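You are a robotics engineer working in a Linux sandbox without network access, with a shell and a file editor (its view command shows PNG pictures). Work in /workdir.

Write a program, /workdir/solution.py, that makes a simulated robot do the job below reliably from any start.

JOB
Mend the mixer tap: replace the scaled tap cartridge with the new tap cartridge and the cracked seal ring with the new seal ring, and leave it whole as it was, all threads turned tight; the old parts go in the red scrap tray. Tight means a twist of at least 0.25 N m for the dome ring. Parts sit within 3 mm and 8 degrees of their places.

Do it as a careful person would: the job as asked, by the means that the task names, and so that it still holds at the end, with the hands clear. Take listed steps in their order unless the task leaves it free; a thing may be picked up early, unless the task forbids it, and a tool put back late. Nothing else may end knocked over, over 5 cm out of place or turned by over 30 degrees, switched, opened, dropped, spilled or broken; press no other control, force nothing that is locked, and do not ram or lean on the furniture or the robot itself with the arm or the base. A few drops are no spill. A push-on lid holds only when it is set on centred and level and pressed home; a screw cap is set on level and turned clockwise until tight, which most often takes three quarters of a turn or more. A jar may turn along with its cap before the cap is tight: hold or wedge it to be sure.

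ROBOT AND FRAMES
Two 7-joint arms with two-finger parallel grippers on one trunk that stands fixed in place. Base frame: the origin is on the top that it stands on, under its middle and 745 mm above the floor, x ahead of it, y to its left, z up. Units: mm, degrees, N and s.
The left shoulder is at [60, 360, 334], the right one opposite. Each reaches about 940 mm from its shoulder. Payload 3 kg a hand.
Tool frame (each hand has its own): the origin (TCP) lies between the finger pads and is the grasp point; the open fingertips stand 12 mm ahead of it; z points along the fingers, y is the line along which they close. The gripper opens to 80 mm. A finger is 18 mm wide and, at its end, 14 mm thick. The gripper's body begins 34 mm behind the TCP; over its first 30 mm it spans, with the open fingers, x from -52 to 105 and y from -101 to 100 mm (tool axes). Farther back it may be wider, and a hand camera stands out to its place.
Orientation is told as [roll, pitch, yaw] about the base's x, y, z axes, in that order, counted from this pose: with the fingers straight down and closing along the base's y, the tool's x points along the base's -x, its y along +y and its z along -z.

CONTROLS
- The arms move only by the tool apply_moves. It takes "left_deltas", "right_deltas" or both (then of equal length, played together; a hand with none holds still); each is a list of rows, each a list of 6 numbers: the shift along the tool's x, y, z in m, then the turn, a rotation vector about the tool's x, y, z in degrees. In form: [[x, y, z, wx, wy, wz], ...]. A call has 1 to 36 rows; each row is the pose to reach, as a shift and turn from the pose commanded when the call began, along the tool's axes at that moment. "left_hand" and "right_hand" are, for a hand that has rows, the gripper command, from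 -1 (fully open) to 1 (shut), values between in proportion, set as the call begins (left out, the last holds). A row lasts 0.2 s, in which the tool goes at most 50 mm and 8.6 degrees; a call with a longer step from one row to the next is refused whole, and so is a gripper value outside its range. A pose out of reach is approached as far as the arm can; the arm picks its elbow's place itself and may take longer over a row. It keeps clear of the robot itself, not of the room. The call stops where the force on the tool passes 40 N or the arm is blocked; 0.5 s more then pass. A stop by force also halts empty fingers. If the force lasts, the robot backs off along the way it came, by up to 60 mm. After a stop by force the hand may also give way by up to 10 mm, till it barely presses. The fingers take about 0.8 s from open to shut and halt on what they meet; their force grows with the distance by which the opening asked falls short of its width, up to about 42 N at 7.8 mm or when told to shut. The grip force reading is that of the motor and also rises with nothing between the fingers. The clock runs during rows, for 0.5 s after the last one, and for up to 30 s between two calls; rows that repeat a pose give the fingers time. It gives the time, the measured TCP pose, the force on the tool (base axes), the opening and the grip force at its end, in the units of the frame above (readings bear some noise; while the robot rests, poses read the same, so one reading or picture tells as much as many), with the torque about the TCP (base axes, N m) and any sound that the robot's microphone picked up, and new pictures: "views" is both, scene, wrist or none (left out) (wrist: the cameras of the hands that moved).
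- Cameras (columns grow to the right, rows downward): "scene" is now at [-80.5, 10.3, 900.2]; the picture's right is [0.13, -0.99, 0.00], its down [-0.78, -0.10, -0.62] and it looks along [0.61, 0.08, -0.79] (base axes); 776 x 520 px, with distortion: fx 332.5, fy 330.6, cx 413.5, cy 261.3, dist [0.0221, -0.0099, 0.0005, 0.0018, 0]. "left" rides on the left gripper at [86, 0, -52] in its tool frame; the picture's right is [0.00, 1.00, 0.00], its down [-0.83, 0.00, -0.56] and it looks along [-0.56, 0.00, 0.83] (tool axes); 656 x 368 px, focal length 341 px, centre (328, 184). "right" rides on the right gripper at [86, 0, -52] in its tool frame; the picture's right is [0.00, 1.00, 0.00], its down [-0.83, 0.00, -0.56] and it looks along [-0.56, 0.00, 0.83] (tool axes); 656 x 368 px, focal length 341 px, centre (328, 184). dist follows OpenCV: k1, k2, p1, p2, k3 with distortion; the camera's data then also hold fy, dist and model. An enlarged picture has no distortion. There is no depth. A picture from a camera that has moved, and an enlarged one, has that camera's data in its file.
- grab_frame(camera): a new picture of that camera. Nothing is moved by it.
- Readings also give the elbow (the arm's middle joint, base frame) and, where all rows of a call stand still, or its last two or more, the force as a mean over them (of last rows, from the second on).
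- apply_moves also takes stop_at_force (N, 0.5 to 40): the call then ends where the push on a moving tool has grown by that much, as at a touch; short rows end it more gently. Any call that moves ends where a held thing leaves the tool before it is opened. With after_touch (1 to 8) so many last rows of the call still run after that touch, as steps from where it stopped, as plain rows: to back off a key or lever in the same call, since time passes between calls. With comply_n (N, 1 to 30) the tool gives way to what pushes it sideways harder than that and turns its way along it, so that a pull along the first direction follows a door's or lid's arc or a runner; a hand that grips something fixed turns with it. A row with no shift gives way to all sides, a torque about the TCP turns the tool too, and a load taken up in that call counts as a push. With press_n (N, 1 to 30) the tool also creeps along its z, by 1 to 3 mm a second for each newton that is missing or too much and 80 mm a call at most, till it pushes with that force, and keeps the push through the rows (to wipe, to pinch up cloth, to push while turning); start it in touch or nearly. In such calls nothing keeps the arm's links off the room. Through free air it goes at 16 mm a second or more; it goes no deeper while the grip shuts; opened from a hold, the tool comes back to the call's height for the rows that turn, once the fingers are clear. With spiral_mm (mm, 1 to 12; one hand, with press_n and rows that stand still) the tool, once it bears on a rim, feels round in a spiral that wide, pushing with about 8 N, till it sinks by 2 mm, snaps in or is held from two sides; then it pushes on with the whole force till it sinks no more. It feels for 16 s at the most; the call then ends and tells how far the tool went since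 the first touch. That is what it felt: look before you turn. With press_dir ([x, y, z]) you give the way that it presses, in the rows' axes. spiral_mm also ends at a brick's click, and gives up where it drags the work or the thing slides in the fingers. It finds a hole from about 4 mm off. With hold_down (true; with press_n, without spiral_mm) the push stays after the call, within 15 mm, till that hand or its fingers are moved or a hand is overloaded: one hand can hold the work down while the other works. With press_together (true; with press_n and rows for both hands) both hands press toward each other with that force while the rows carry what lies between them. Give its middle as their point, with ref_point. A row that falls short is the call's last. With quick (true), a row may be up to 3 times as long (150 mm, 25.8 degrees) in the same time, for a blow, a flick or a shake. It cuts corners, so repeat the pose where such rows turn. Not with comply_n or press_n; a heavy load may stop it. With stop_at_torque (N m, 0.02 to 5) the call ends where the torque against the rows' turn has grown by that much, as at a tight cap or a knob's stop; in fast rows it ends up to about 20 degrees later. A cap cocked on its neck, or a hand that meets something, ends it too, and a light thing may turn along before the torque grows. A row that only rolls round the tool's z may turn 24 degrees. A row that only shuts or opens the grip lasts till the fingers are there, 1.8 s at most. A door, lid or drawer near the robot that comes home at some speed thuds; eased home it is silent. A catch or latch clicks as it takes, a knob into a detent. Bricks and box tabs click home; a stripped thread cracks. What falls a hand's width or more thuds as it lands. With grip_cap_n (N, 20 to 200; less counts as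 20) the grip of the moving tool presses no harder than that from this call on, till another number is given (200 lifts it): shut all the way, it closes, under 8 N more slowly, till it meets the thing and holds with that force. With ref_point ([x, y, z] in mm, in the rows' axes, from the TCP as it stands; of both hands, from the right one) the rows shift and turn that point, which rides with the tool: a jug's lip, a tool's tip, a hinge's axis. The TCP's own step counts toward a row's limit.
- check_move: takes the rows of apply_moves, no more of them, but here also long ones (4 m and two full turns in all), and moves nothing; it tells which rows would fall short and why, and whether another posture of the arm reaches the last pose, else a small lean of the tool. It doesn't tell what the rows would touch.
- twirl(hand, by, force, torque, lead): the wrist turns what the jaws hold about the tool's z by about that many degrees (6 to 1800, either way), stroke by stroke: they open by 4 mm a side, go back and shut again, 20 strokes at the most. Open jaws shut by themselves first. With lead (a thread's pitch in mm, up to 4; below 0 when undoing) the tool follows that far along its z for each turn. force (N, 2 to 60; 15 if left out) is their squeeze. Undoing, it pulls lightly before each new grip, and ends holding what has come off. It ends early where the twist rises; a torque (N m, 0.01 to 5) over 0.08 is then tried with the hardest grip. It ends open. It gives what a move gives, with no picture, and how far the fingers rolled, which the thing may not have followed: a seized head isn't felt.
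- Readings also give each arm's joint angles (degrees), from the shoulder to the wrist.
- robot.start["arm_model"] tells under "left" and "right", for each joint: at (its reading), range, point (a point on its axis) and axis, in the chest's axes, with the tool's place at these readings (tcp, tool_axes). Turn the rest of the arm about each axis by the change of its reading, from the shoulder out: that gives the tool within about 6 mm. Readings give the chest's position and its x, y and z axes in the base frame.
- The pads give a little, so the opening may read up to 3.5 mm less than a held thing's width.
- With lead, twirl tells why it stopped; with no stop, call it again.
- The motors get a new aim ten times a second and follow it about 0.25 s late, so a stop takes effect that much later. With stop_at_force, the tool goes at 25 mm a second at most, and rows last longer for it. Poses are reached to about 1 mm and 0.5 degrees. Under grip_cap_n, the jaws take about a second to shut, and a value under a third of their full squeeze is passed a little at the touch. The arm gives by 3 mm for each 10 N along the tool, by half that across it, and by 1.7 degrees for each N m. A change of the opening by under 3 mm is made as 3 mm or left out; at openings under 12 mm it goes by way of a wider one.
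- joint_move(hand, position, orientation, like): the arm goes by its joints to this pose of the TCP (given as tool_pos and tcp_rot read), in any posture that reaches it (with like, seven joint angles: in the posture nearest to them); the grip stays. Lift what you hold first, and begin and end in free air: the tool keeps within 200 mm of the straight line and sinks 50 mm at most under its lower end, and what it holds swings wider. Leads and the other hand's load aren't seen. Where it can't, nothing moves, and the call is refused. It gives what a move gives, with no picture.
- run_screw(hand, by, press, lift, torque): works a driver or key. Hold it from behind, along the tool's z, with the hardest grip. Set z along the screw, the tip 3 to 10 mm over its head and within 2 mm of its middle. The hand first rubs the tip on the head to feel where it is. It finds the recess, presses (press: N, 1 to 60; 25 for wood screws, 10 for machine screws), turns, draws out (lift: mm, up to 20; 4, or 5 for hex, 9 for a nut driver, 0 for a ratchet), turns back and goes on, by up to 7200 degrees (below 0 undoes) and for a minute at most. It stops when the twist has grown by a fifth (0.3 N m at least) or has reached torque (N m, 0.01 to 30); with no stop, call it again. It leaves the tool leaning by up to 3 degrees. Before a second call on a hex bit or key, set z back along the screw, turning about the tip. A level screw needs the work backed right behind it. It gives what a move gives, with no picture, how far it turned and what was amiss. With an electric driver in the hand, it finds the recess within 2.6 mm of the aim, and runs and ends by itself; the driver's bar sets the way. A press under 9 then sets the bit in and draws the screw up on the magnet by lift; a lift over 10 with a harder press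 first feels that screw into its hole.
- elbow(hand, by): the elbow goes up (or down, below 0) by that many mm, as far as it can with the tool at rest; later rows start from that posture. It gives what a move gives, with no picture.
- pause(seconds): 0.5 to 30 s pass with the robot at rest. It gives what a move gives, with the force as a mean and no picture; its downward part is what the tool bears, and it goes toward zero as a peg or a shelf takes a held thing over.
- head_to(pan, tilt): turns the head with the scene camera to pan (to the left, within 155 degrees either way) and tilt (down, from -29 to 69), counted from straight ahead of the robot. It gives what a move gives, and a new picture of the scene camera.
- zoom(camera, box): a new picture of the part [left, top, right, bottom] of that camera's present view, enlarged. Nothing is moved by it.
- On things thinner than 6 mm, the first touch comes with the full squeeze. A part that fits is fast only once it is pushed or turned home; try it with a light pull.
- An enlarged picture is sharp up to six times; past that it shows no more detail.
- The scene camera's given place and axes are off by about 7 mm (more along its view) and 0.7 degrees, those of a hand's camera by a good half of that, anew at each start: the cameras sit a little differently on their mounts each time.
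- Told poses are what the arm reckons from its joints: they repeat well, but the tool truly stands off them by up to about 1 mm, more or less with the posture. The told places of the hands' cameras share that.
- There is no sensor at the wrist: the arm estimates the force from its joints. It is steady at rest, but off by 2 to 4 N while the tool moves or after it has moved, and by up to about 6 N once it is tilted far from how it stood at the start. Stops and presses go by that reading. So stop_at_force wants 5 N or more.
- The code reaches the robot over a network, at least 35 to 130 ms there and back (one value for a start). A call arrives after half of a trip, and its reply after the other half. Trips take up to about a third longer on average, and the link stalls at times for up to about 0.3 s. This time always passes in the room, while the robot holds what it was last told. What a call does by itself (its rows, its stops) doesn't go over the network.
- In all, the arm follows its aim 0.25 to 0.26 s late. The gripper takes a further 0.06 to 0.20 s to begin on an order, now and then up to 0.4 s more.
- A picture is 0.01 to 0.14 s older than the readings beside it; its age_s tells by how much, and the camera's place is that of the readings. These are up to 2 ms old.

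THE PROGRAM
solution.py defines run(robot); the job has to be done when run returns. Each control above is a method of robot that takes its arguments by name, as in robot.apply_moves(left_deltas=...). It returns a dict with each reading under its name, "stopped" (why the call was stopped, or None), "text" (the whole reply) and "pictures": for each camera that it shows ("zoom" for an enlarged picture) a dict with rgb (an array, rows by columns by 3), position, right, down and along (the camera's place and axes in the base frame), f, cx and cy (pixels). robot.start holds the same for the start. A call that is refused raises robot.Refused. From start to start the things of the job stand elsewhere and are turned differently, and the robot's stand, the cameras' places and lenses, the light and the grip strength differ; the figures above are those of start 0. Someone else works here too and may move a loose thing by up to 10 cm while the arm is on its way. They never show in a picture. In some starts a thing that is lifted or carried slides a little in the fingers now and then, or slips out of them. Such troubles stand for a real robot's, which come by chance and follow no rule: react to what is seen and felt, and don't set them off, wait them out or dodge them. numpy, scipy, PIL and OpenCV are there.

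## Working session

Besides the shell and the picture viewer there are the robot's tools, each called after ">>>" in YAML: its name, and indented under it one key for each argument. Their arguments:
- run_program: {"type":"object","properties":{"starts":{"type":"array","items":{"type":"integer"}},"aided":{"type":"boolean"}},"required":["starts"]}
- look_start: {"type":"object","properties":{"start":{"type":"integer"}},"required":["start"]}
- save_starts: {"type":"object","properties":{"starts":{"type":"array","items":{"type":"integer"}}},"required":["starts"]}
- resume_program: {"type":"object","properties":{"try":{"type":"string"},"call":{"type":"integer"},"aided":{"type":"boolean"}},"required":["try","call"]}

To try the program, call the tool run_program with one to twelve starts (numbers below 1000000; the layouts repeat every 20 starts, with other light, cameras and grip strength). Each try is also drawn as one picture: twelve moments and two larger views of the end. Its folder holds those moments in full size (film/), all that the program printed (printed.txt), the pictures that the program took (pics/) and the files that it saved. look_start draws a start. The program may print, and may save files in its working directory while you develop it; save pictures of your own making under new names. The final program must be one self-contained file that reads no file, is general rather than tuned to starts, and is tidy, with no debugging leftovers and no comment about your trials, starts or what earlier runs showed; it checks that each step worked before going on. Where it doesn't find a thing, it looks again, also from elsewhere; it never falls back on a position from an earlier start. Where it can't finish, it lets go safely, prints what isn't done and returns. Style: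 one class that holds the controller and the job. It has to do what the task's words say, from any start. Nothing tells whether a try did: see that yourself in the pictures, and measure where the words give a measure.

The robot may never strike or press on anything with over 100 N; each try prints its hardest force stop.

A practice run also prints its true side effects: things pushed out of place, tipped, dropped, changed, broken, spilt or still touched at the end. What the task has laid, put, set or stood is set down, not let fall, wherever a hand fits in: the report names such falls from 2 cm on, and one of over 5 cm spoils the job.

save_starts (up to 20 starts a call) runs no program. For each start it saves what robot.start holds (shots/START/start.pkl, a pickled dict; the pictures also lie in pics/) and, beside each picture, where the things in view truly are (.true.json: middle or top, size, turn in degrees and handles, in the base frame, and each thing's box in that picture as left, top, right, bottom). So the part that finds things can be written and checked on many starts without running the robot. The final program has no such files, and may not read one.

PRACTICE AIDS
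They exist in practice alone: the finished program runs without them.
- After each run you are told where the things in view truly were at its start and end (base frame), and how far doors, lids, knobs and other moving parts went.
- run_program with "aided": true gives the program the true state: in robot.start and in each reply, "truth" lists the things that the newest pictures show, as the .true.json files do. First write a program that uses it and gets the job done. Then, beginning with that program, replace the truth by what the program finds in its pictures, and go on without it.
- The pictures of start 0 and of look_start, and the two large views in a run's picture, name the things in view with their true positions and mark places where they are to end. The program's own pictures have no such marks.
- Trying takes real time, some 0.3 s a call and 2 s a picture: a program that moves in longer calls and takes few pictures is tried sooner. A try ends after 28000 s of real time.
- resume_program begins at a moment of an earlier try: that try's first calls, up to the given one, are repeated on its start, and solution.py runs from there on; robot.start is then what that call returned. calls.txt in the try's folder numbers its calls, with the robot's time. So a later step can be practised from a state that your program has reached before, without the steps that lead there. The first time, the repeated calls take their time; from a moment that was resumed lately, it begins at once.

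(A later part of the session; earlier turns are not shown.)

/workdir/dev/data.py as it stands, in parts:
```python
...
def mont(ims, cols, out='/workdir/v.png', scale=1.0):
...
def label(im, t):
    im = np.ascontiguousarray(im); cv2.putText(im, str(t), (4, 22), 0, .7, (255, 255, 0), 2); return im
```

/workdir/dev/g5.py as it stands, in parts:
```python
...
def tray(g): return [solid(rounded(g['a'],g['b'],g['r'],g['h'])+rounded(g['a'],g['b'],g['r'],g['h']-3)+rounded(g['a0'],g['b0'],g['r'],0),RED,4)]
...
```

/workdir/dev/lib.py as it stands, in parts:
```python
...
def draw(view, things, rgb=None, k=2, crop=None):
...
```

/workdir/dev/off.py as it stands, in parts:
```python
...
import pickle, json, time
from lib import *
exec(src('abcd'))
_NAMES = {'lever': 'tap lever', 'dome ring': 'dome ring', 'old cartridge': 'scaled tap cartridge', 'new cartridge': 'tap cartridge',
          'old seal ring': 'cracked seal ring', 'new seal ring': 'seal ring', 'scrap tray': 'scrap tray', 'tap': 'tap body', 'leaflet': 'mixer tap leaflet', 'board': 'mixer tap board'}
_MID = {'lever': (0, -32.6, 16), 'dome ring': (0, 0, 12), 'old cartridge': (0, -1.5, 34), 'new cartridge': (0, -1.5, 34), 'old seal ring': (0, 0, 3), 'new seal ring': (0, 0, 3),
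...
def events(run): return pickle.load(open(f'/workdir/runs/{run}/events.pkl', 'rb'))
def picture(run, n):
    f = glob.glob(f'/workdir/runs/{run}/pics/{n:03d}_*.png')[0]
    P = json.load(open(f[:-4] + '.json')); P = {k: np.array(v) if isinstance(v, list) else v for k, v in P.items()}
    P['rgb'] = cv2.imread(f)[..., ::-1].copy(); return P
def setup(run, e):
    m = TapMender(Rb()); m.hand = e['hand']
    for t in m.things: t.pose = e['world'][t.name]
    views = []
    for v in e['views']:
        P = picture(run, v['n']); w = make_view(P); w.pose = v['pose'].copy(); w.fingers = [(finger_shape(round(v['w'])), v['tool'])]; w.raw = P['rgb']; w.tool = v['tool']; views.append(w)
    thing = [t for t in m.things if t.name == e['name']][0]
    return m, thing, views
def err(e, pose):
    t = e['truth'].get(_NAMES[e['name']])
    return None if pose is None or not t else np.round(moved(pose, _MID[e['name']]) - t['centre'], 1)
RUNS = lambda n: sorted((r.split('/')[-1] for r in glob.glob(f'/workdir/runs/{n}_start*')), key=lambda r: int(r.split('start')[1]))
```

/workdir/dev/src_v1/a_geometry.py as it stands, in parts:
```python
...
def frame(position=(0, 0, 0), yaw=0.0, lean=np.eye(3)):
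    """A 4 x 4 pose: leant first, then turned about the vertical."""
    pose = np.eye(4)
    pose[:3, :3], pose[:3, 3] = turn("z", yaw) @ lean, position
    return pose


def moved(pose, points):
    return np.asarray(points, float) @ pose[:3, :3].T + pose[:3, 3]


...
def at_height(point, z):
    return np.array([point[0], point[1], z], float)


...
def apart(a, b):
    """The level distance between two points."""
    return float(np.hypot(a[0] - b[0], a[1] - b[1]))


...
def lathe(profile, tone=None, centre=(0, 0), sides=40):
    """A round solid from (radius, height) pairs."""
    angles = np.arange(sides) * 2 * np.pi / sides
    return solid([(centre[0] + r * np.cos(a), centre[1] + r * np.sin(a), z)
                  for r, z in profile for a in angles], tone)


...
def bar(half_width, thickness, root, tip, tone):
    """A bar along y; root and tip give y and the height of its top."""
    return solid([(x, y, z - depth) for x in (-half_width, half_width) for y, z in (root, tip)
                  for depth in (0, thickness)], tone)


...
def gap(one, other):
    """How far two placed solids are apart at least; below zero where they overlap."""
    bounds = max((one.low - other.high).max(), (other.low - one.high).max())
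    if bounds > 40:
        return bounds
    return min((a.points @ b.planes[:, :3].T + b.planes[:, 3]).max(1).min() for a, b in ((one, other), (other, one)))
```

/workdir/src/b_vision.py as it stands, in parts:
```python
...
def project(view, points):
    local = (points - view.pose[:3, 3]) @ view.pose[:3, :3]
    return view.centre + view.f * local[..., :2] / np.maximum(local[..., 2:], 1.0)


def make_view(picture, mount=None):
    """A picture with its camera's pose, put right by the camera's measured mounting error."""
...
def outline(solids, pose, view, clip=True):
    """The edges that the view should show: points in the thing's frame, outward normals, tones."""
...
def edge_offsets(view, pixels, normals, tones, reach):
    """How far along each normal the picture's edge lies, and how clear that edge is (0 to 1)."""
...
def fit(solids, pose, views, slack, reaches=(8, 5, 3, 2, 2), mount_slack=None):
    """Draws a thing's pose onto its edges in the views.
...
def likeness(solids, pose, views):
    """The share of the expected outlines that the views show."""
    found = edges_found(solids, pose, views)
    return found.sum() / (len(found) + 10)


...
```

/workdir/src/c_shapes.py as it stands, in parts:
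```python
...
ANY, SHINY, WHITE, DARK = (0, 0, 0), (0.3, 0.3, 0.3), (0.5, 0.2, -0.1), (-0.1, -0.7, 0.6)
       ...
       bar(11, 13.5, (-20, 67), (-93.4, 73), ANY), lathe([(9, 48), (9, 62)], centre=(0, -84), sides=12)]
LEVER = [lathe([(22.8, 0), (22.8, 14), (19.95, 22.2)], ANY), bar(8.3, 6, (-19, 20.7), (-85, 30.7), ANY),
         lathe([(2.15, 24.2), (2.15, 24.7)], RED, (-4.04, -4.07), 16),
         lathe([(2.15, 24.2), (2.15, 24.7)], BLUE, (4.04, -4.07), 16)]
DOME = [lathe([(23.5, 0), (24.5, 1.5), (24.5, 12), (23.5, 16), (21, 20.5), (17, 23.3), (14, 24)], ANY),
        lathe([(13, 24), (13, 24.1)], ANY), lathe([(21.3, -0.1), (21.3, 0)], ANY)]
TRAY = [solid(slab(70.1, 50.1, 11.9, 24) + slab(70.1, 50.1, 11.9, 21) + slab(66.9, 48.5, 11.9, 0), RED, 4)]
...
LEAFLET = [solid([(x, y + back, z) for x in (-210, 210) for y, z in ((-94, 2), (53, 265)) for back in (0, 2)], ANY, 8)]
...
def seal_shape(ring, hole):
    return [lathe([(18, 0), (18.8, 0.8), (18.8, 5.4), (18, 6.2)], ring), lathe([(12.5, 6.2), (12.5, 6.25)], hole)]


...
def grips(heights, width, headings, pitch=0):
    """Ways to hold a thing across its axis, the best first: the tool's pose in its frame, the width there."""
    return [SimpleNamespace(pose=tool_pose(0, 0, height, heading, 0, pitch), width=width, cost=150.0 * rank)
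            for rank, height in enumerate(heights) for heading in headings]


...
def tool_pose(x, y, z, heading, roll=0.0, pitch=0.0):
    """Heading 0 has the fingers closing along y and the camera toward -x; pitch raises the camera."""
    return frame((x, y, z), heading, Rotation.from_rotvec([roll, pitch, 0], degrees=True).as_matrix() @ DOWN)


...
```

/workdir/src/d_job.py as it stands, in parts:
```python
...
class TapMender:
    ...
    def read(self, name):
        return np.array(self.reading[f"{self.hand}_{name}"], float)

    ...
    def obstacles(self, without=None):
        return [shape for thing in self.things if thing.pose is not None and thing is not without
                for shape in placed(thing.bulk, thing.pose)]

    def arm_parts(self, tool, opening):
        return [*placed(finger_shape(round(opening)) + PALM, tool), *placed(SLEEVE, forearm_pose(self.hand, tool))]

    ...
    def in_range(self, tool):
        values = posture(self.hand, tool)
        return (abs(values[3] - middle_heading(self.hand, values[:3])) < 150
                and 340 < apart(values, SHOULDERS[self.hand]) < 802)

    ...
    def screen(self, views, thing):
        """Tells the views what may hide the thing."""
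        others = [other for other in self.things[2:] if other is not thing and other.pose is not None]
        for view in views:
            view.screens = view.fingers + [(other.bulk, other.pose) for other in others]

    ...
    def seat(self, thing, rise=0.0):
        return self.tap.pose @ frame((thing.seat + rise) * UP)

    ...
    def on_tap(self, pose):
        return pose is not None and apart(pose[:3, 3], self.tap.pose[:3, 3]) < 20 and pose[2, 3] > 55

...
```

View /workdir/v.png

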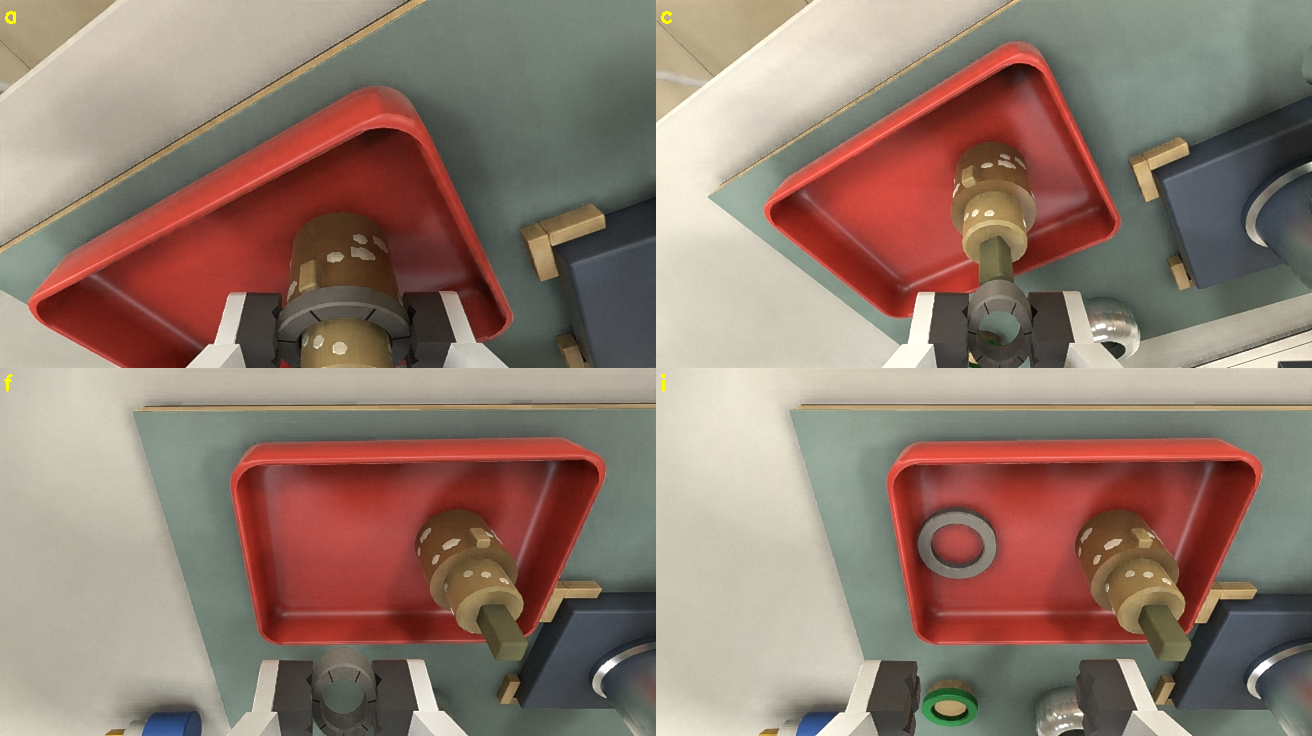

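```bash
cd /workdir; ls runs/029_start0/pics | grep png | tr '\n' ' '; echo; grep picture runs/029_start0/dev.txt | awk '{printf "%s ", $1}'; echo; head -30 runs/029_start0/calls.txt | tr '\n' ';'
```

```text
000_left.png 000_right.png 000_scene.png 002_zoom.png 005_right.png 007_right.png 010_right.png 012_right.png 014_right.png 017_right.png 019_right.png 022_right.png 025_right.png 027_right.png 031_right.png 045_right.png 047_right.png 050_right.png 052_right.png 057_right.png 110_right.png 112_right.png 115_right.png 117_right.png 119_right.png 121_right.png 125_right.png 132_right.png 139_right.png 141_right.png 143_right.png 145_right.png 147_right.png 150_right.png 153_right.png 169_right.png 172_right.png 174_right.png 176_right.png 179_right.png 195_right.png 197_right.png 200_right.png 202_right.png 205_right.png 221_right.png 223_right.png 225_right.png 227_right.png 230_right.png 
2 4 6 8 10 12 14 16 18 20 22 25 36 38 40 42 46 89 91 93 95 97 99 102 108 114 116 118 120 122 124 127 141 143 145 147 150 164 166 168 170 173 187 189 191 193 196 
1 2.0 s apply_moves;2 2.0 s zoom;3 6.3 s apply_moves;4 6.3 s grab_frame;5 9.5 s apply_moves;6 9.6 s grab_frame;7 12.5 s apply_moves;8 12.6 s grab_frame;9 15.6 s apply_moves;10 15.6 s grab_frame;11 17.3 s apply_moves;12 17.3 s grab_frame;13 20.3 s apply_moves;14 20.4 s grab_frame;15 23.4 s apply_moves;16 23.4 s grab_frame;17 26.4 s apply_moves;18 26.4 s grab_frame;19 40.2 s apply_moves;20 40.2 s grab_frame;21 43.2 s apply_moves;22 43.3 s grab_frame;23 44.7 s apply_moves;24 45.7 s apply_moves;25 45.7 s grab_frame;26 48.3 s apply_moves;27 50.0 s apply_moves;28 52.1 s apply_moves;29 52.9 s apply_moves;30 56.3 s apply_moves;
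```

```bash
cd /workdir/dev; python3 - <<'EOF'
s=open('off.py').read()
s=s.replace("""    f = glob.glob(f'/workdir/runs/{run}/pics/{n:03d}_*.png')[0]
""","""    calls = [int(l.split()[0]) for l in open(f'/workdir/runs/{run}/dev.txt') if l.endswith(' picture\\n')]
    files = sorted((f for f in glob.glob(f'/workdir/runs/{run}/pics/*.png') if '/000_' not in f), key=lambda f: int(f.split('/')[-1].split('_')[0]))
    f = files[calls.index(n)]
""")
open('off.py','w').write(s)
EOF
cat > d1.py <<'EOF'
from off import *
ims=[]
for run in RUNS('029'):
    e=[e for e in events(run) if e['name']=='dome ring' and e['kind']=='spot'][0]
    m,t,views=setup(run,e); pose=m.seat(t); m.screen(views,t)
    pose=fit(t.looks,pose,views,[3,3,3,0,0,0],(4,3,2))
    l=[likeness(t.looks,pose,[v]) for v in views]
    ims.append(label(draw(views[0],[(t.looks,pose)],views[0].raw,2,165),f"{run[9:]} {l[0]:.2f} {l[1]:.2f}"))
mont(ims,4)
EOF
python3 d1.py
```

```text
Traceback (most recent call last):
  File "/workdir/dev/d1.py", line 8, in <module>
    ims.append(label(draw(views[0],[(t.looks,pose)],views[0].raw,2,165),f"{run[9:]} {l[0]:.2f} {l[1]:.2f}"))
                     ~~~~^^^^^^^^^^^^^^^^^^^^^^^^^^^^^^^^^^^^^^^^^^^^^^
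  File "/workdir/dev/lib.py", line 9, in draw
    pts, n, t = outline(solids, pose, view)
                ^^^^^^^
NameError: name 'outline' is not defined
```

View /workdir/v.png

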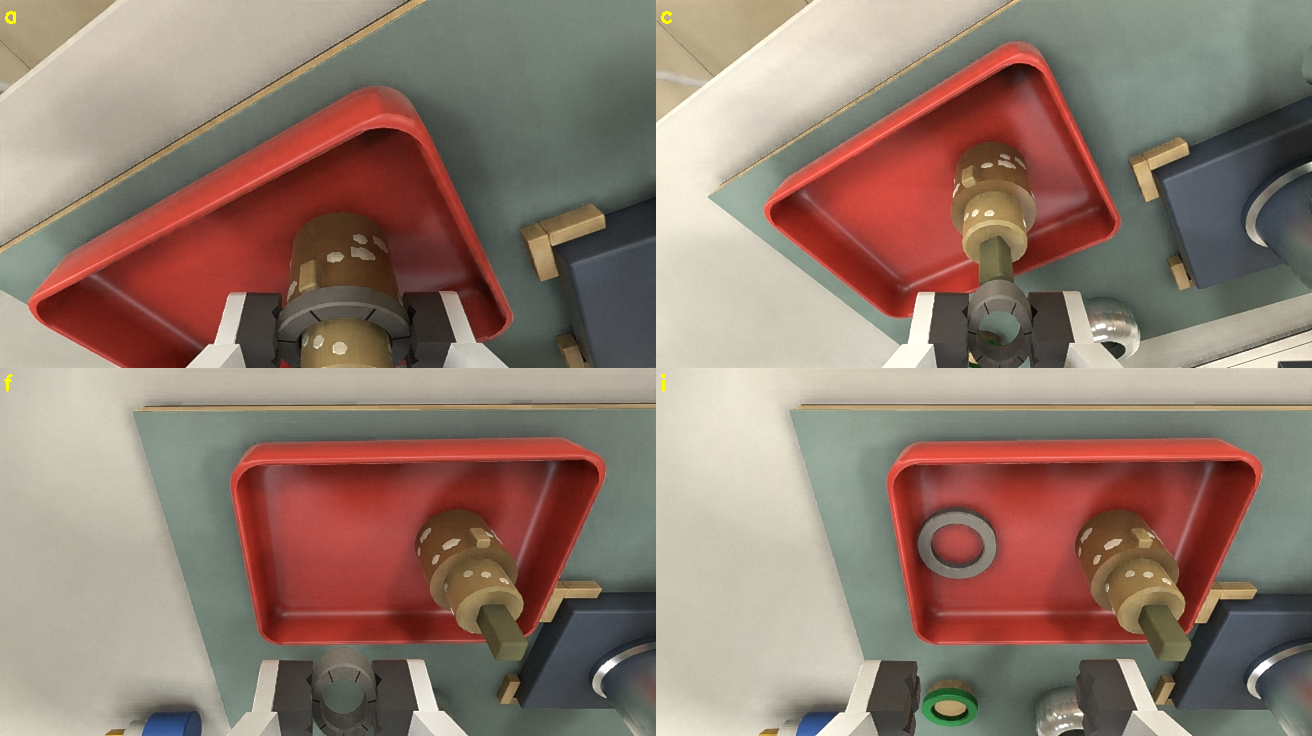

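```bash
cd /workdir/dev; sed -i 's/^from lib import \*/exec(open("\/workdir\/dev\/lib.py").read())/' off.py; rm -f ../v.png; python3 d1.py && echo ok
```

```text
ok
```

View /workdir/v.png

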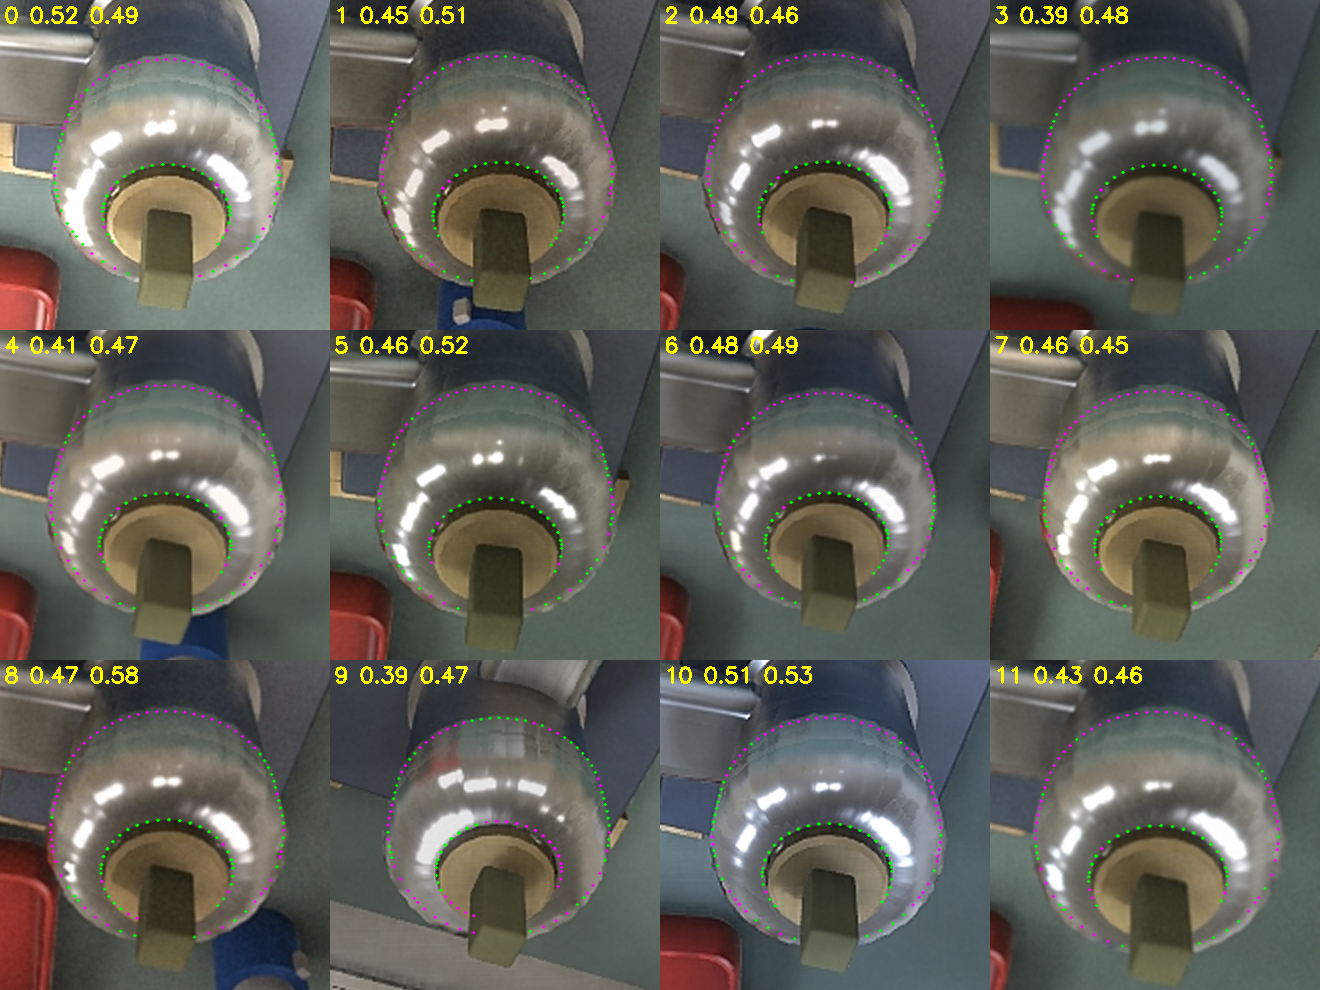

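```bash
cd /workdir/dev; cat > d2.py <<'EOF'
from off import *
import sys, collections
name=sys.argv[1]
if len(sys.argv)>2: exec(sys.argv[2])
B=collections.defaultdict(list); L=[]
for run in RUNS('029'):
    for e in events(run):
        if e['name']!=name or e['kind']!='spot' or e['pose'] is None or len(e['views'])>3: continue
        er=err(e,e['pose'])
        if er is None or np.abs(er).max()>3: continue
        m,t,views=setup(run,e); m.screen(views,t)
        looks=NEW if len(sys.argv)>2 else t.looks
        pose=e['pose'].copy(); ontap=m.on_tap(pose)
        if name!='old seal ring': pose[2,3]=t.seat if ontap else (12 if pose[2,3]<14 else 16)
        else: pose[2,3]=12 if pose[2,3]<14 else 48.2
        pose=fit(looks,pose,views,[2,2,0,0,0,2],(4,3,2))
        L.append((ontap,likeness(looks,pose,views)))
        for v in views:
            pts,n,tn=outline(looks,pose,v); w=moved(pose,pts); off,cl=edge_offsets(v,project(v,w),n,tn,4)
            mm=((w-v.pose[:3,3])@v.pose[:3,2])/v.f
            for p,o,c,k in zip(pts,off,cl,mm):
                if c>.3: B[(bool(ontap),round(np.hypot(p[0],p[1])*2)/2 if np.hypot(p[0],p[1])<26 else 99,round(p[2]))].append(o*k)
for k in sorted(B):
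    if len(B[k])>40: print(k,len(B[k]),np.round(np.percentile(B[k],[25,50,75]),2))
for o in (True,False):
    x=[l for a,l in L if a==o]
    if x: print(o,len(x),np.round(np.percentile(x,[0,25,50,100]),2))
EOF
python3 d2.py 'dome ring'
```

```text
(False, 13.0, 24) 1323 [-0.43 -0.21 -0.05]
(False, 21.0, 20) 258 [-0.46 -0.02  0.69]
(False, 23.5, 16) 148 [0.25 0.82 1.16]
(False, 24.5, 2) 562 [-0.94  0.18  1.04]
(False, 24.5, 3) 42 [0.21 0.47 0.72]
(False, 24.5, 11) 42 [0.1  0.42 0.71]
(False, 24.5, 12) 227 [-0.86 -0.12  0.45]
(True, 13.0, 24) 1026 [-0.29 -0.12 -0.  ]
(True, 21.0, 20) 216 [-0.29  0.12  0.6 ]
(True, 21.5, 19) 44 [0.05 0.32 1.4 ]
(True, 23.0, 17) 43 [-0.06  0.77  1.42]
(True, 23.5, 16) 123 [0.33 1.04 1.26]
(True, 24.0, 13) 41 [-0.23  0.37  0.67]
(True, 24.5, 2) 651 [0.24 0.77 1.01]
(True, 24.5, 3) 41 [-0.21  0.19  0.6 ]
(True, 24.5, 5) 43 [-0.39  0.46  0.64]
(True, 24.5, 8) 43 [-0.22  0.34  0.61]
(True, 24.5, 11) 44 [-0.18  0.39  0.62]
(True, 24.5, 12) 199 [-0.14  0.26  0.59]
True 11 [0.33 0.44 0.46 0.52]
False 11 [0.37 0.43 0.47 0.57]
```

```bash
cd /workdir/dev; cat > d3.py <<'EOF'
from off import *
import sys
name=sys.argv[1]
M={'dome ring':(lambda p:[lathe([(p[0],0),(p[0],p[1]),(p[2],16),(p[3],19),(p[4],22),(p[5],24)],ANY),lathe([(p[6],24),(p[6],24.1)],ANY),DOME[2]],[24.9,12,24.4,22.8,19.6,15,12.85],[.2,1.5,.3,.4,.5,1,.15]),
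'lever':(lambda p:[lathe([(p[0],0),(p[0],p[1]),(p[2],p[3])],ANY),bar(p[4],p[5],(-19,p[6]),(p[7],p[8]),ANY)]+LEVER[2:],[22.8,14,19.95,22.2,8.3,6,20.7,-85,30.7],[.2,1,.3,.3,.2,.5,.4,.4,.3]),
'old seal ring':(lambda p:[lathe([(p[0]-p[1],0),(p[0],p[1]),(p[0],p[2]-p[1]),(p[0]-p[1],p[2])],ANY),lathe([(p[3],p[2]),(p[3],p[2]+.05)],ANY)],[18.8,.8,6.2,12.5],[.15,.25,.2,.15]),
}
make,p,st=M[name]; p=np.array(p,float); st=np.array(st,float)
D=[]
for run in RUNS('029'):
    k=0
    for e in events(run):
        if e['name']!=name or e['kind']!='spot' or e['pose'] is None or len(e['views'])>3 or k>=2: continue
        er=err(e,e['pose'])
        if er is None or np.abs(er).max()>3: continue
        m,t,views=setup(run,e); m.screen(views,t); pose=e['pose'].copy(); k+=1
        pose[2,3]=(t.seat if m.on_tap(pose) else 12) if name!='old seal ring' else (12 if pose[2,3]<14 else 48.2)
        for v in views: v.screens=[(s,q) for s,q in v.screens if apart(q[:3,3],pose[:3,3])<90]
        D.append([pose,views])
def score(p,refit=False):
    s=make(p)
    if refit:
        for d in D: d[0]=fit(s,d[0],d[1],[2,2,0,0,0,2],(3,2,2))
    return np.array([likeness(s,*d) for d in D])
for rnd in range(5):
    best=score(p,True).mean()
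    for k in range(len(p)):
        for sg in (1,-1):
            q=p.copy(); q[k]+=sg*st[k]; s=score(q).mean()
            if s>best: p,best=q,s; break
    if rnd in (1,3): st*=.6
    print(np.round(p,2).tolist(),round(best,3))
print(np.round(np.percentile(score(p,True),[0,25,50,100]),2),len(D))
EOF
(python3 d3.py 'dome ring' > o1 &  python3 d3.py lever > o2; wait); python3 d3.py 'old seal ring'; cat o1 o2
```

```text
[18.95, 0.8, 6.0, 12.5] 0.555
[19.1, 0.8, 5.8, 12.65] 0.582
[19.01, 0.65, 5.68, 12.74] 0.611
[19.01, 0.65, 5.56, 12.83] 0.643
[18.96, 0.56, 5.49, 12.88] 0.677
[0.62 0.67 0.69 0.76] 18
[24.9, 13.5, 24.7, 23.2, 19.6, 14.0, 12.7] 0.649
[24.9, 13.5, 24.7, 23.6, 19.6, 14.0, 12.7] 0.659
[24.9, 13.5, 24.88, 23.84, 19.6, 14.0, 12.7] 0.669
[24.9, 13.5, 24.88, 23.84, 19.6, 14.6, 12.79] 0.669
[24.83, 13.5, 24.77, 23.84, 19.6, 14.6, 12.74] 0.668
[0.51 0.66 0.68 0.74] 21
[22.8, 15.0, 19.95, 22.2, 8.1, 6.5, 20.7, -85.0, 30.7] 0.659
[22.8, 16.0, 19.95, 22.2, 8.1, 6.5, 20.3, -85.0, 30.7] 0.671
[22.92, 16.0, 20.13, 22.02, 8.1, 6.2, 20.3, -85.0, 30.7] 0.67
[22.8, 16.0, 20.13, 22.02, 8.1, 6.2, 20.3, -84.76, 30.7] 0.673
[22.8, 16.0, 20.13, 21.91, 8.1, 6.2, 20.44, -84.76, 30.7] 0.676
[0.54 0.64 0.68 0.78] 24
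```

```bash
cd /workdir; python3 - <<'EOF'
p='src/c_shapes.py'; s=open(p).read()
def rep(a,b):
    global s
    assert a in s,a
    s=s.replace(a,b)
rep("""LEVER = [lathe([(22.8, 0), (22.8, 14), (19.95, 22.2)], ANY), bar(8.3, 6, (-19, 20.7), (-85, 30.7), ANY),""","""LEVER = [lathe([(22.8, 0), (22.8, 16), (20.1, 22)], ANY), bar(8.1, 6.2, (-19, 20.4), (-84.8, 30.7), ANY),""")
rep("""DOME = [lathe([(23.5, 0), (24.5, 1.5), (24.5, 12), (23.5, 16), (21, 20.5), (17, 23.3), (14, 24)], ANY),
        lathe([(13, 24), (13, 24.1)], ANY),""","""DOME = [lathe([(24.85, 0), (24.85, 16), (23.85, 19), (19.6, 22), (14.6, 24)], ANY),
        lathe([(12.75, 24), (12.75, 24.1)], ANY),""")
rep("[lathe([(18, 0), (18.8, 0.8), (18.8, 5.4), (18, 6.2)], ring), lathe([(12.5, 6.2), (12.5, 6.25)], hole)]","[lathe([(18.4, 0), (18.95, 0.6), (18.95, 5.1), (18.4, 5.7)], ring), lathe([(12.85, 5.7), (12.85, 5.75)], hole)]")
open(p,'w').write(s)
EOF
cd dev; for s in 0 1 2 3 4 5 6 7 8 9 10 11; do grep -h 'spot.*tint' ../runs/029_start$s/dev.txt | sed -E 's/.*\] (.*): p.*tint (.*)/\1 \2/' ; done | awk '{k=$1" "$2; v=$NF; if(!(k in a)||v<a[k])a[k]=v; if(!(k in b)||v>b[k])b[k]=v} END{for(k in a)print k,a[k],b[k]}'
cat > d4.py <<'EOF'
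from off import *
run='029_start2'
e=[e for e in events(run) if e['name']=='old seal ring' and e['kind']=='confirm'][0]
m,t,views=setup(run,e); m.held=t; way=t.grips[0]; m.in_hand=np.linalg.inv(way.pose); m.held_width=37; m.aim=views[0].tool
obs=m.obstacles(t); names=[x.name for x in m.things if x.pose is not None and x is not t for _ in x.bulk]
print(np.linalg.inv(m.tray.pose)@m.old_cartridge.pose[:,3])
for x in (33,40):
  for h in range(0,360,30):
    tool=tool_pose(*moved(m.tray.pose,(x,0,17.5)),h+45)
    G=np.array([[gap(p,s) for s in obs] for p in m.arm_parts(tool,49)]); i,j=np.unravel_index(G.argmin(),G.shape)
    print(x,h,m.in_range(tool),round(G.min(),1),i,names[j],j)
EOF
python3 d4.py
```

```text
new seal 0.08 0.12
new cartridge 0.07 0.11
old seal -0.09 -0.06
old cartridge -0.21 0.00
[-24.88251657   0.105408     3.69105831   1.        ]
33 0 True -19.8 6 old cartridge 23
33 30 True -2.2 6 old cartridge 22
33 60 True -8.5 4 old cartridge 23
33 90 True -19.8 4 old cartridge 23
33 120 True -8.4 4 old cartridge 23
33 150 True -1.2 5 old cartridge 22
33 180 True -2.2 5 old cartridge 22
33 210 False -1.0 5 old cartridge 22
33 240 False -8.5 4 old cartridge 23
33 270 True -19.8 4 old cartridge 23
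33 300 True -8.4 4 old cartridge 23
33 330 True -2.2 6 old cartridge 22
40 0 True -19.8 6 old cartridge 23
40 30 True -2.5 0 scrap tray 17
40 60 True -5.0 4 old cartridge 23
40 90 True -19.8 4 old cartridge 23
40 120 True -4.9 4 old cartridge 23
40 150 True -2.5 0 scrap tray 17
40 180 True -1.2 5 old cartridge 22
40 210 False -2.5 2 scrap tray 17
40 240 False -5.0 4 old cartridge 23
40 270 True -19.8 4 old cartridge 23
40 300 True -4.9 4 old cartridge 23
40 330 True -2.5 2 scrap tray 17
```

```bash
cd /workdir; grep -v '^    ' runs/029_start8/dev.txt | cut -c1-200 | sed -n '1,6p;21,34p'; for s in 5 7 10; do echo "== $s"; grep -n -B4 -A3 -m1 'left the tool' runs/029_start$s/dev.txt | cut -c1-200; done; grep -c 'left the tool' runs/029_start*/dev.txt | tr '\n' ' '
```

```text
# survey (call 0 t0.0)
  calibrate [1.1s] p [431.3, 21.8, 0.0] yaw 45.1 tilt 0.0 | err [0.2, 0.9, -0.0] true yaw 45.0 tilt 0 like 0.61 mount [1.0, 0.5, 1.3]
  spot [19.6s] leaflet: p [717.4, 186.0, -3.7] yaw 44.3 tilt 0.0 | err [501.4, -20.0, -3.7] true yaw 31.0 tilt 0 like [0.36, 0.31, 0.46, 0.08, 0.0]
  spot [1.2s] scrap tray: p [580.7, 52.4, 12.6] yaw 140.6 tilt 0.0 | err [0.7, 1.4, 0.1] true yaw 142.0 tilt 0 like [0.61, 0.49, 0.66, 0.24, 0.0]
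  spot [3.9s] new cartridge: p [455.2, 134.6, 13.4] yaw -75.9 tilt 0.0 | err [-0.2, 0.2, 1.4] true yaw -77.0 tilt 0 like [0.36, 0.06, 0.79, 0.85, 0.0] tint 0.07
  spot [0.9s] new seal ring: p [540.4, 202.4, 20.9] yaw 0.1 tilt 0.0 | err [-0.6, 0.4, 0.9] true yaw 45.0 tilt 0 like [0.29, 0.46, 0.64, 0.0, 0.0] tint 0.08
  confirm [0.0s] dome ring p [431.0, 21.3, 87.8] yaw 45.2 tilt 0.0 | err [-0.0, 0.3, 1.8] true yaw 45.0 tilt 0 like 0.31
# put_down (call 81 t162.4)
  choose [0.1s] [290.5, -7.2, 26.2, 150.0, 0.0, 0.0]
  spot [1.4s] dome ring: p [291.8, -6.9, 11.7] yaw -164.9 tilt 0.0 | err [-0.2, 1.1, -0.3] true yaw 105.0 tilt 0 like [0.42, 0.42]
# scrap old cartridge (call 90 t180.6)
  spot [0.1s] scrap tray: p [579.3, 52.2, 10.5] yaw 141.9 tilt 0.0 | err [-0.7, 1.2, -2.0] true yaw 142.0 tilt 0 like [0.67, 0.75]
  refit_tap [0.1s] p [431.6, 22.3, 0.0] yaw 45.5 tilt 0.0 | err [-0.3, 0.6, 0.0] true yaw 45.0 tilt 0 like 0.53
  spot [0.1s] old cartridge: p [432.0, 22.4, 64.1] yaw 45.4 tilt 0.0 | err [0.1, 0.3, 0.1] true yaw 46.0 tilt 0 like [0.58, 0.59] tint 0.00
# pick_up old cartridge (call 98 t195.9)
  choose [0.0s] [432.0, 22.4, 127.6, 45.4, 0.0, 0.0]
  confirm [0.0s] old cartridge p [432.0, 22.3, 64.1] yaw 45.4 tilt 0.0 | err [0.0, 0.2, 0.1] true yaw 46.0 tilt 0 like 0.31
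# put_down scrap tray (call 105 t204.3)
  !! choose: there is no room for the hand at the old cartridge
  !! put_down: there is no room for the hand at the old cartridge
== 5
248-    176 t302.2 r n11 d[0.0, -0.0, -20.0, 0.0, 0.0, 0.0]  -> [551.8, 184.9, 91.0] [-0.1, 0.0, 165.1] F [-1.1, -0.1, 0.0] T -0.1 w 17.4 g 37.8  
249-# put_down (call 176 t302.2)
250-  choose [0.1s] [551.7, 184.1, 26.4, 165.0, 0.0, 0.0]
251-    177 t303.6 r n3 d[0.1, 0.6, -14.1, -0.1, 0.0, 0.1]  -> [551.8, 184.1, 105.1] [-0.1, 0.0, 165.1] F [0.0, 0.1, -0.6] T -0.06 w 17.4 g 37.7  
252:    178 t306.2 r n15 d[-0.0, 0.1, 74.7, -0.0, 0.0, 0.0] {'stop_at_force': 12} -> [551.9, 183.5, 49.6] [-0.1, 0.0, 165.1] F [-0.1, -0.8, -0.7] T 0.11 w 0.0 g 27.6  STOP stopped in row 12 (right han
253-  !! put_down: the old seal ring slipped out of the fingers
254-    179 t307.4 r n1 d[0.0, 0.0, 0.0, 0.0, 0.0, 0.0] {'right_hand': -0.2250000000000001} -> [551.9, 183.6, 49.8] [-0.1, 0.0, 165.1] F [-0.1, -1.0, -0.4] T 0.17 w 48.8 g 0.1  
255-    180 t310.6 r n13 d[-0.0, -0.2, -120.3, 0.0, 0.0, 0.0]  -> [552.1, 183.4, 170.3] [-0.1, 0.0, 165.1] F [-0.4, -0.1, -0.5] T -0.02 w 48.8 g 0.0  
== 7
101-    80 t143.6 r n8 d[0.1, -0.0, -14.0, -0.0, 0.0, -0.0]  -> [431.1, 20.8, 124.4] [0.0, 0.4, -149.3] F [-1.1, -0.7, -1.6] T 0.11 w 49.0 g 37.6  
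102-    81 t144.5 r n2 d[-0.0, -0.0, -2.1, 0.0, -0.1, -0.0]  -> [431.2, 20.9, 127.1] [-0.1, 0.4, -149.3] F [-0.8, -0.5, -1.7] T 0.07 w 49.0 g 37.8  
103-# put_down (call 81 t144.5)
104-  choose [0.0s] [458.5, 162.0, 26.4, 210.0, 0.0, 0.0]
105:    82 t147.4 r n13 d[95.5, -107.3, 22.4, -0.1, -0.3, 0.7]  -> [458.7, 161.7, 129.8] [0.2, -0.2, -150.0] F [-1.6, -0.2, 1.1] T 0.07 w 6.3 g 0.1 HEARD thud STOP stopped in row 12 (right hand): the 
106-  !! put_down: the arm was stopped on its way
107-  !! take_off: the arm was stopped on its way
108-# free_hand (call 82 t147.4)
== 10
134-    103 t185.3 r n8 d[0.0, 0.0, -14.0, -0.0, 0.0, 0.0]  -> [429.6, 21.6, 141.4] [0.1, 0.1, 134.4] F [0.7, 0.4, -2.1] T -0.18 w 8.3 g 46.3  
135-    104 t186.3 r n2 d[-0.1, -0.2, -2.0, 0.0, -0.0, -0.0]  -> [429.3, 21.8, 142.9] [0.0, 0.1, 134.4] F [-0.1, -0.5, -0.4] T -0.2 w 8.3 g 45.3  
136-# put_down scrap tray (call 104 t186.3)
137-  choose [0.0s] [569.8, 94.2, 79.6, 130.2, 0.0, 0.0]
138:    105 t187.5 r n14 d[46.6, -150.6, 33.7, 0.0, -0.1, 4.2]  -> [432.6, 24.3, 180.4] [0.0, 0.1, 134.4] F [0.2, -0.6, -0.8] T -0.06 w 0.0 g 31.6  STOP stopped in row 4 (right hand): the held thing l
139-  !! put_down: the old cartridge slipped out of the fingers
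140-  !! scrap: the old cartridge slipped out of the fingers
141-# free_hand (call 105 t187.5)
runs/029_start0/dev.txt:0 runs/029_start1/dev.txt:0 runs/029_start10/dev.txt:1 runs/029_start11/dev.txt:0 runs/029_start2/dev.txt:0 runs/029_start3/dev.txt:0 runs/029_start4/dev.txt:0 runs/029_start5/dev.txt:1 runs/029_start6/dev.txt:0 runs/029_start7/dev.txt:2 runs/029_start8/dev.txt:0 runs/029_start9/dev.txt:0 
```

```bash
cd /workdir/dev; cat > d5.py <<'EOF'
from off import *
ims=[]
for run in ('029_start8','029_start9','029_start5'):
    e=[e for e in events(run) if e['name']=='leaflet'][0]
    m,t,views=setup(run,e); T=e['truth']['mixer tap leaflet']; pose=frame(at_height(T['centre'],0),T['yaw'])
    P=picture(run,2); sv=make_view(P); sv.raw=P['rgb']
    ims.append(draw(sv,[(LEAFLET,pose)],sv.raw,1)[120:488,100:756])
    for v in views[:4]: ims.append(draw(v,[(LEAFLET,pose)],v.raw,1))
mont(ims,5,scale=.6)
EOF
python3 d5.py && echo ok
```

```text
ok
```

View /workdir/v.png

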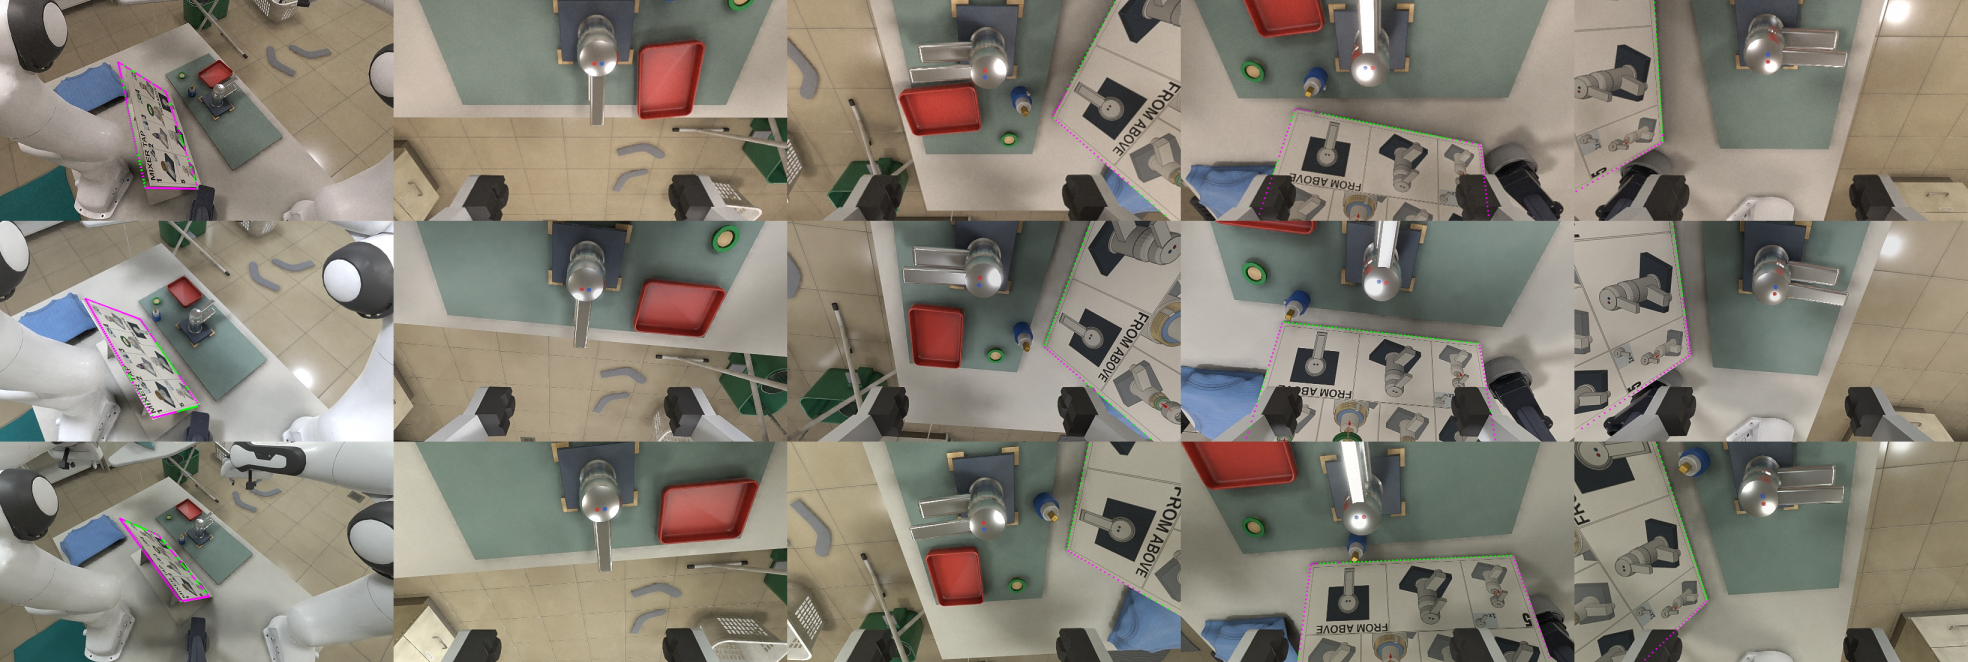

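```bash
cd /workdir/dev; cat > d6.py <<'EOF'
from off import *
ims=[]
for run in ('029_start7','029_start2','029_start8','029_start10'):
    e=[e for e in events(run) if e['name']=='leaflet'][0]
    m,t,views=setup(run,e); T=e['truth']['mixer tap leaflet']; pose=frame(at_height(T['centre'],0),T['yaw'])
    m.screen(views,t); pose=fit(LEAFLET,pose,views,[1,1,0,0,0,1],(4,3,2))
    L=np.hypot(147,263); xs,ss=np.meshgrid(np.arange(-220,220,.667),np.arange(L+10,-10,-.667))
    W=moved(pose,np.dstack([xs,-94+147*ss/L,2+263*ss/L]))
    P=picture(run,2); sv=make_view(P); sv.raw=P['rgb']
    out=None
    for v in [sv,views[1],views[3],views[2]]:
        px=project(v,W).astype(np.float32); im=cv2.remap(v.raw,px[...,0],px[...,1],cv2.INTER_LINEAR)
        ok=(px[...,0]>1)&(px[...,0]<v.raw.shape[1]-2)&(px[...,1]>1)&(px[...,1]<v.raw.shape[0]-2)
        out=im if out is None else np.where(ok[...,None],im,out)
    for x in range(-200,201,50): cv2.line(out,(int((x+220)*1.5),0),(int((x+220)*1.5),8),(255,0,0))
    for s in range(0,301,50): cv2.line(out,(0,int((L+10-s)*1.5)),(8,int((L+10-s)*1.5)),(255,0,0))
    ims.append(out)
mont(ims,2)
EOF
python3 d6.py && echo ok
```

```text
ok
```

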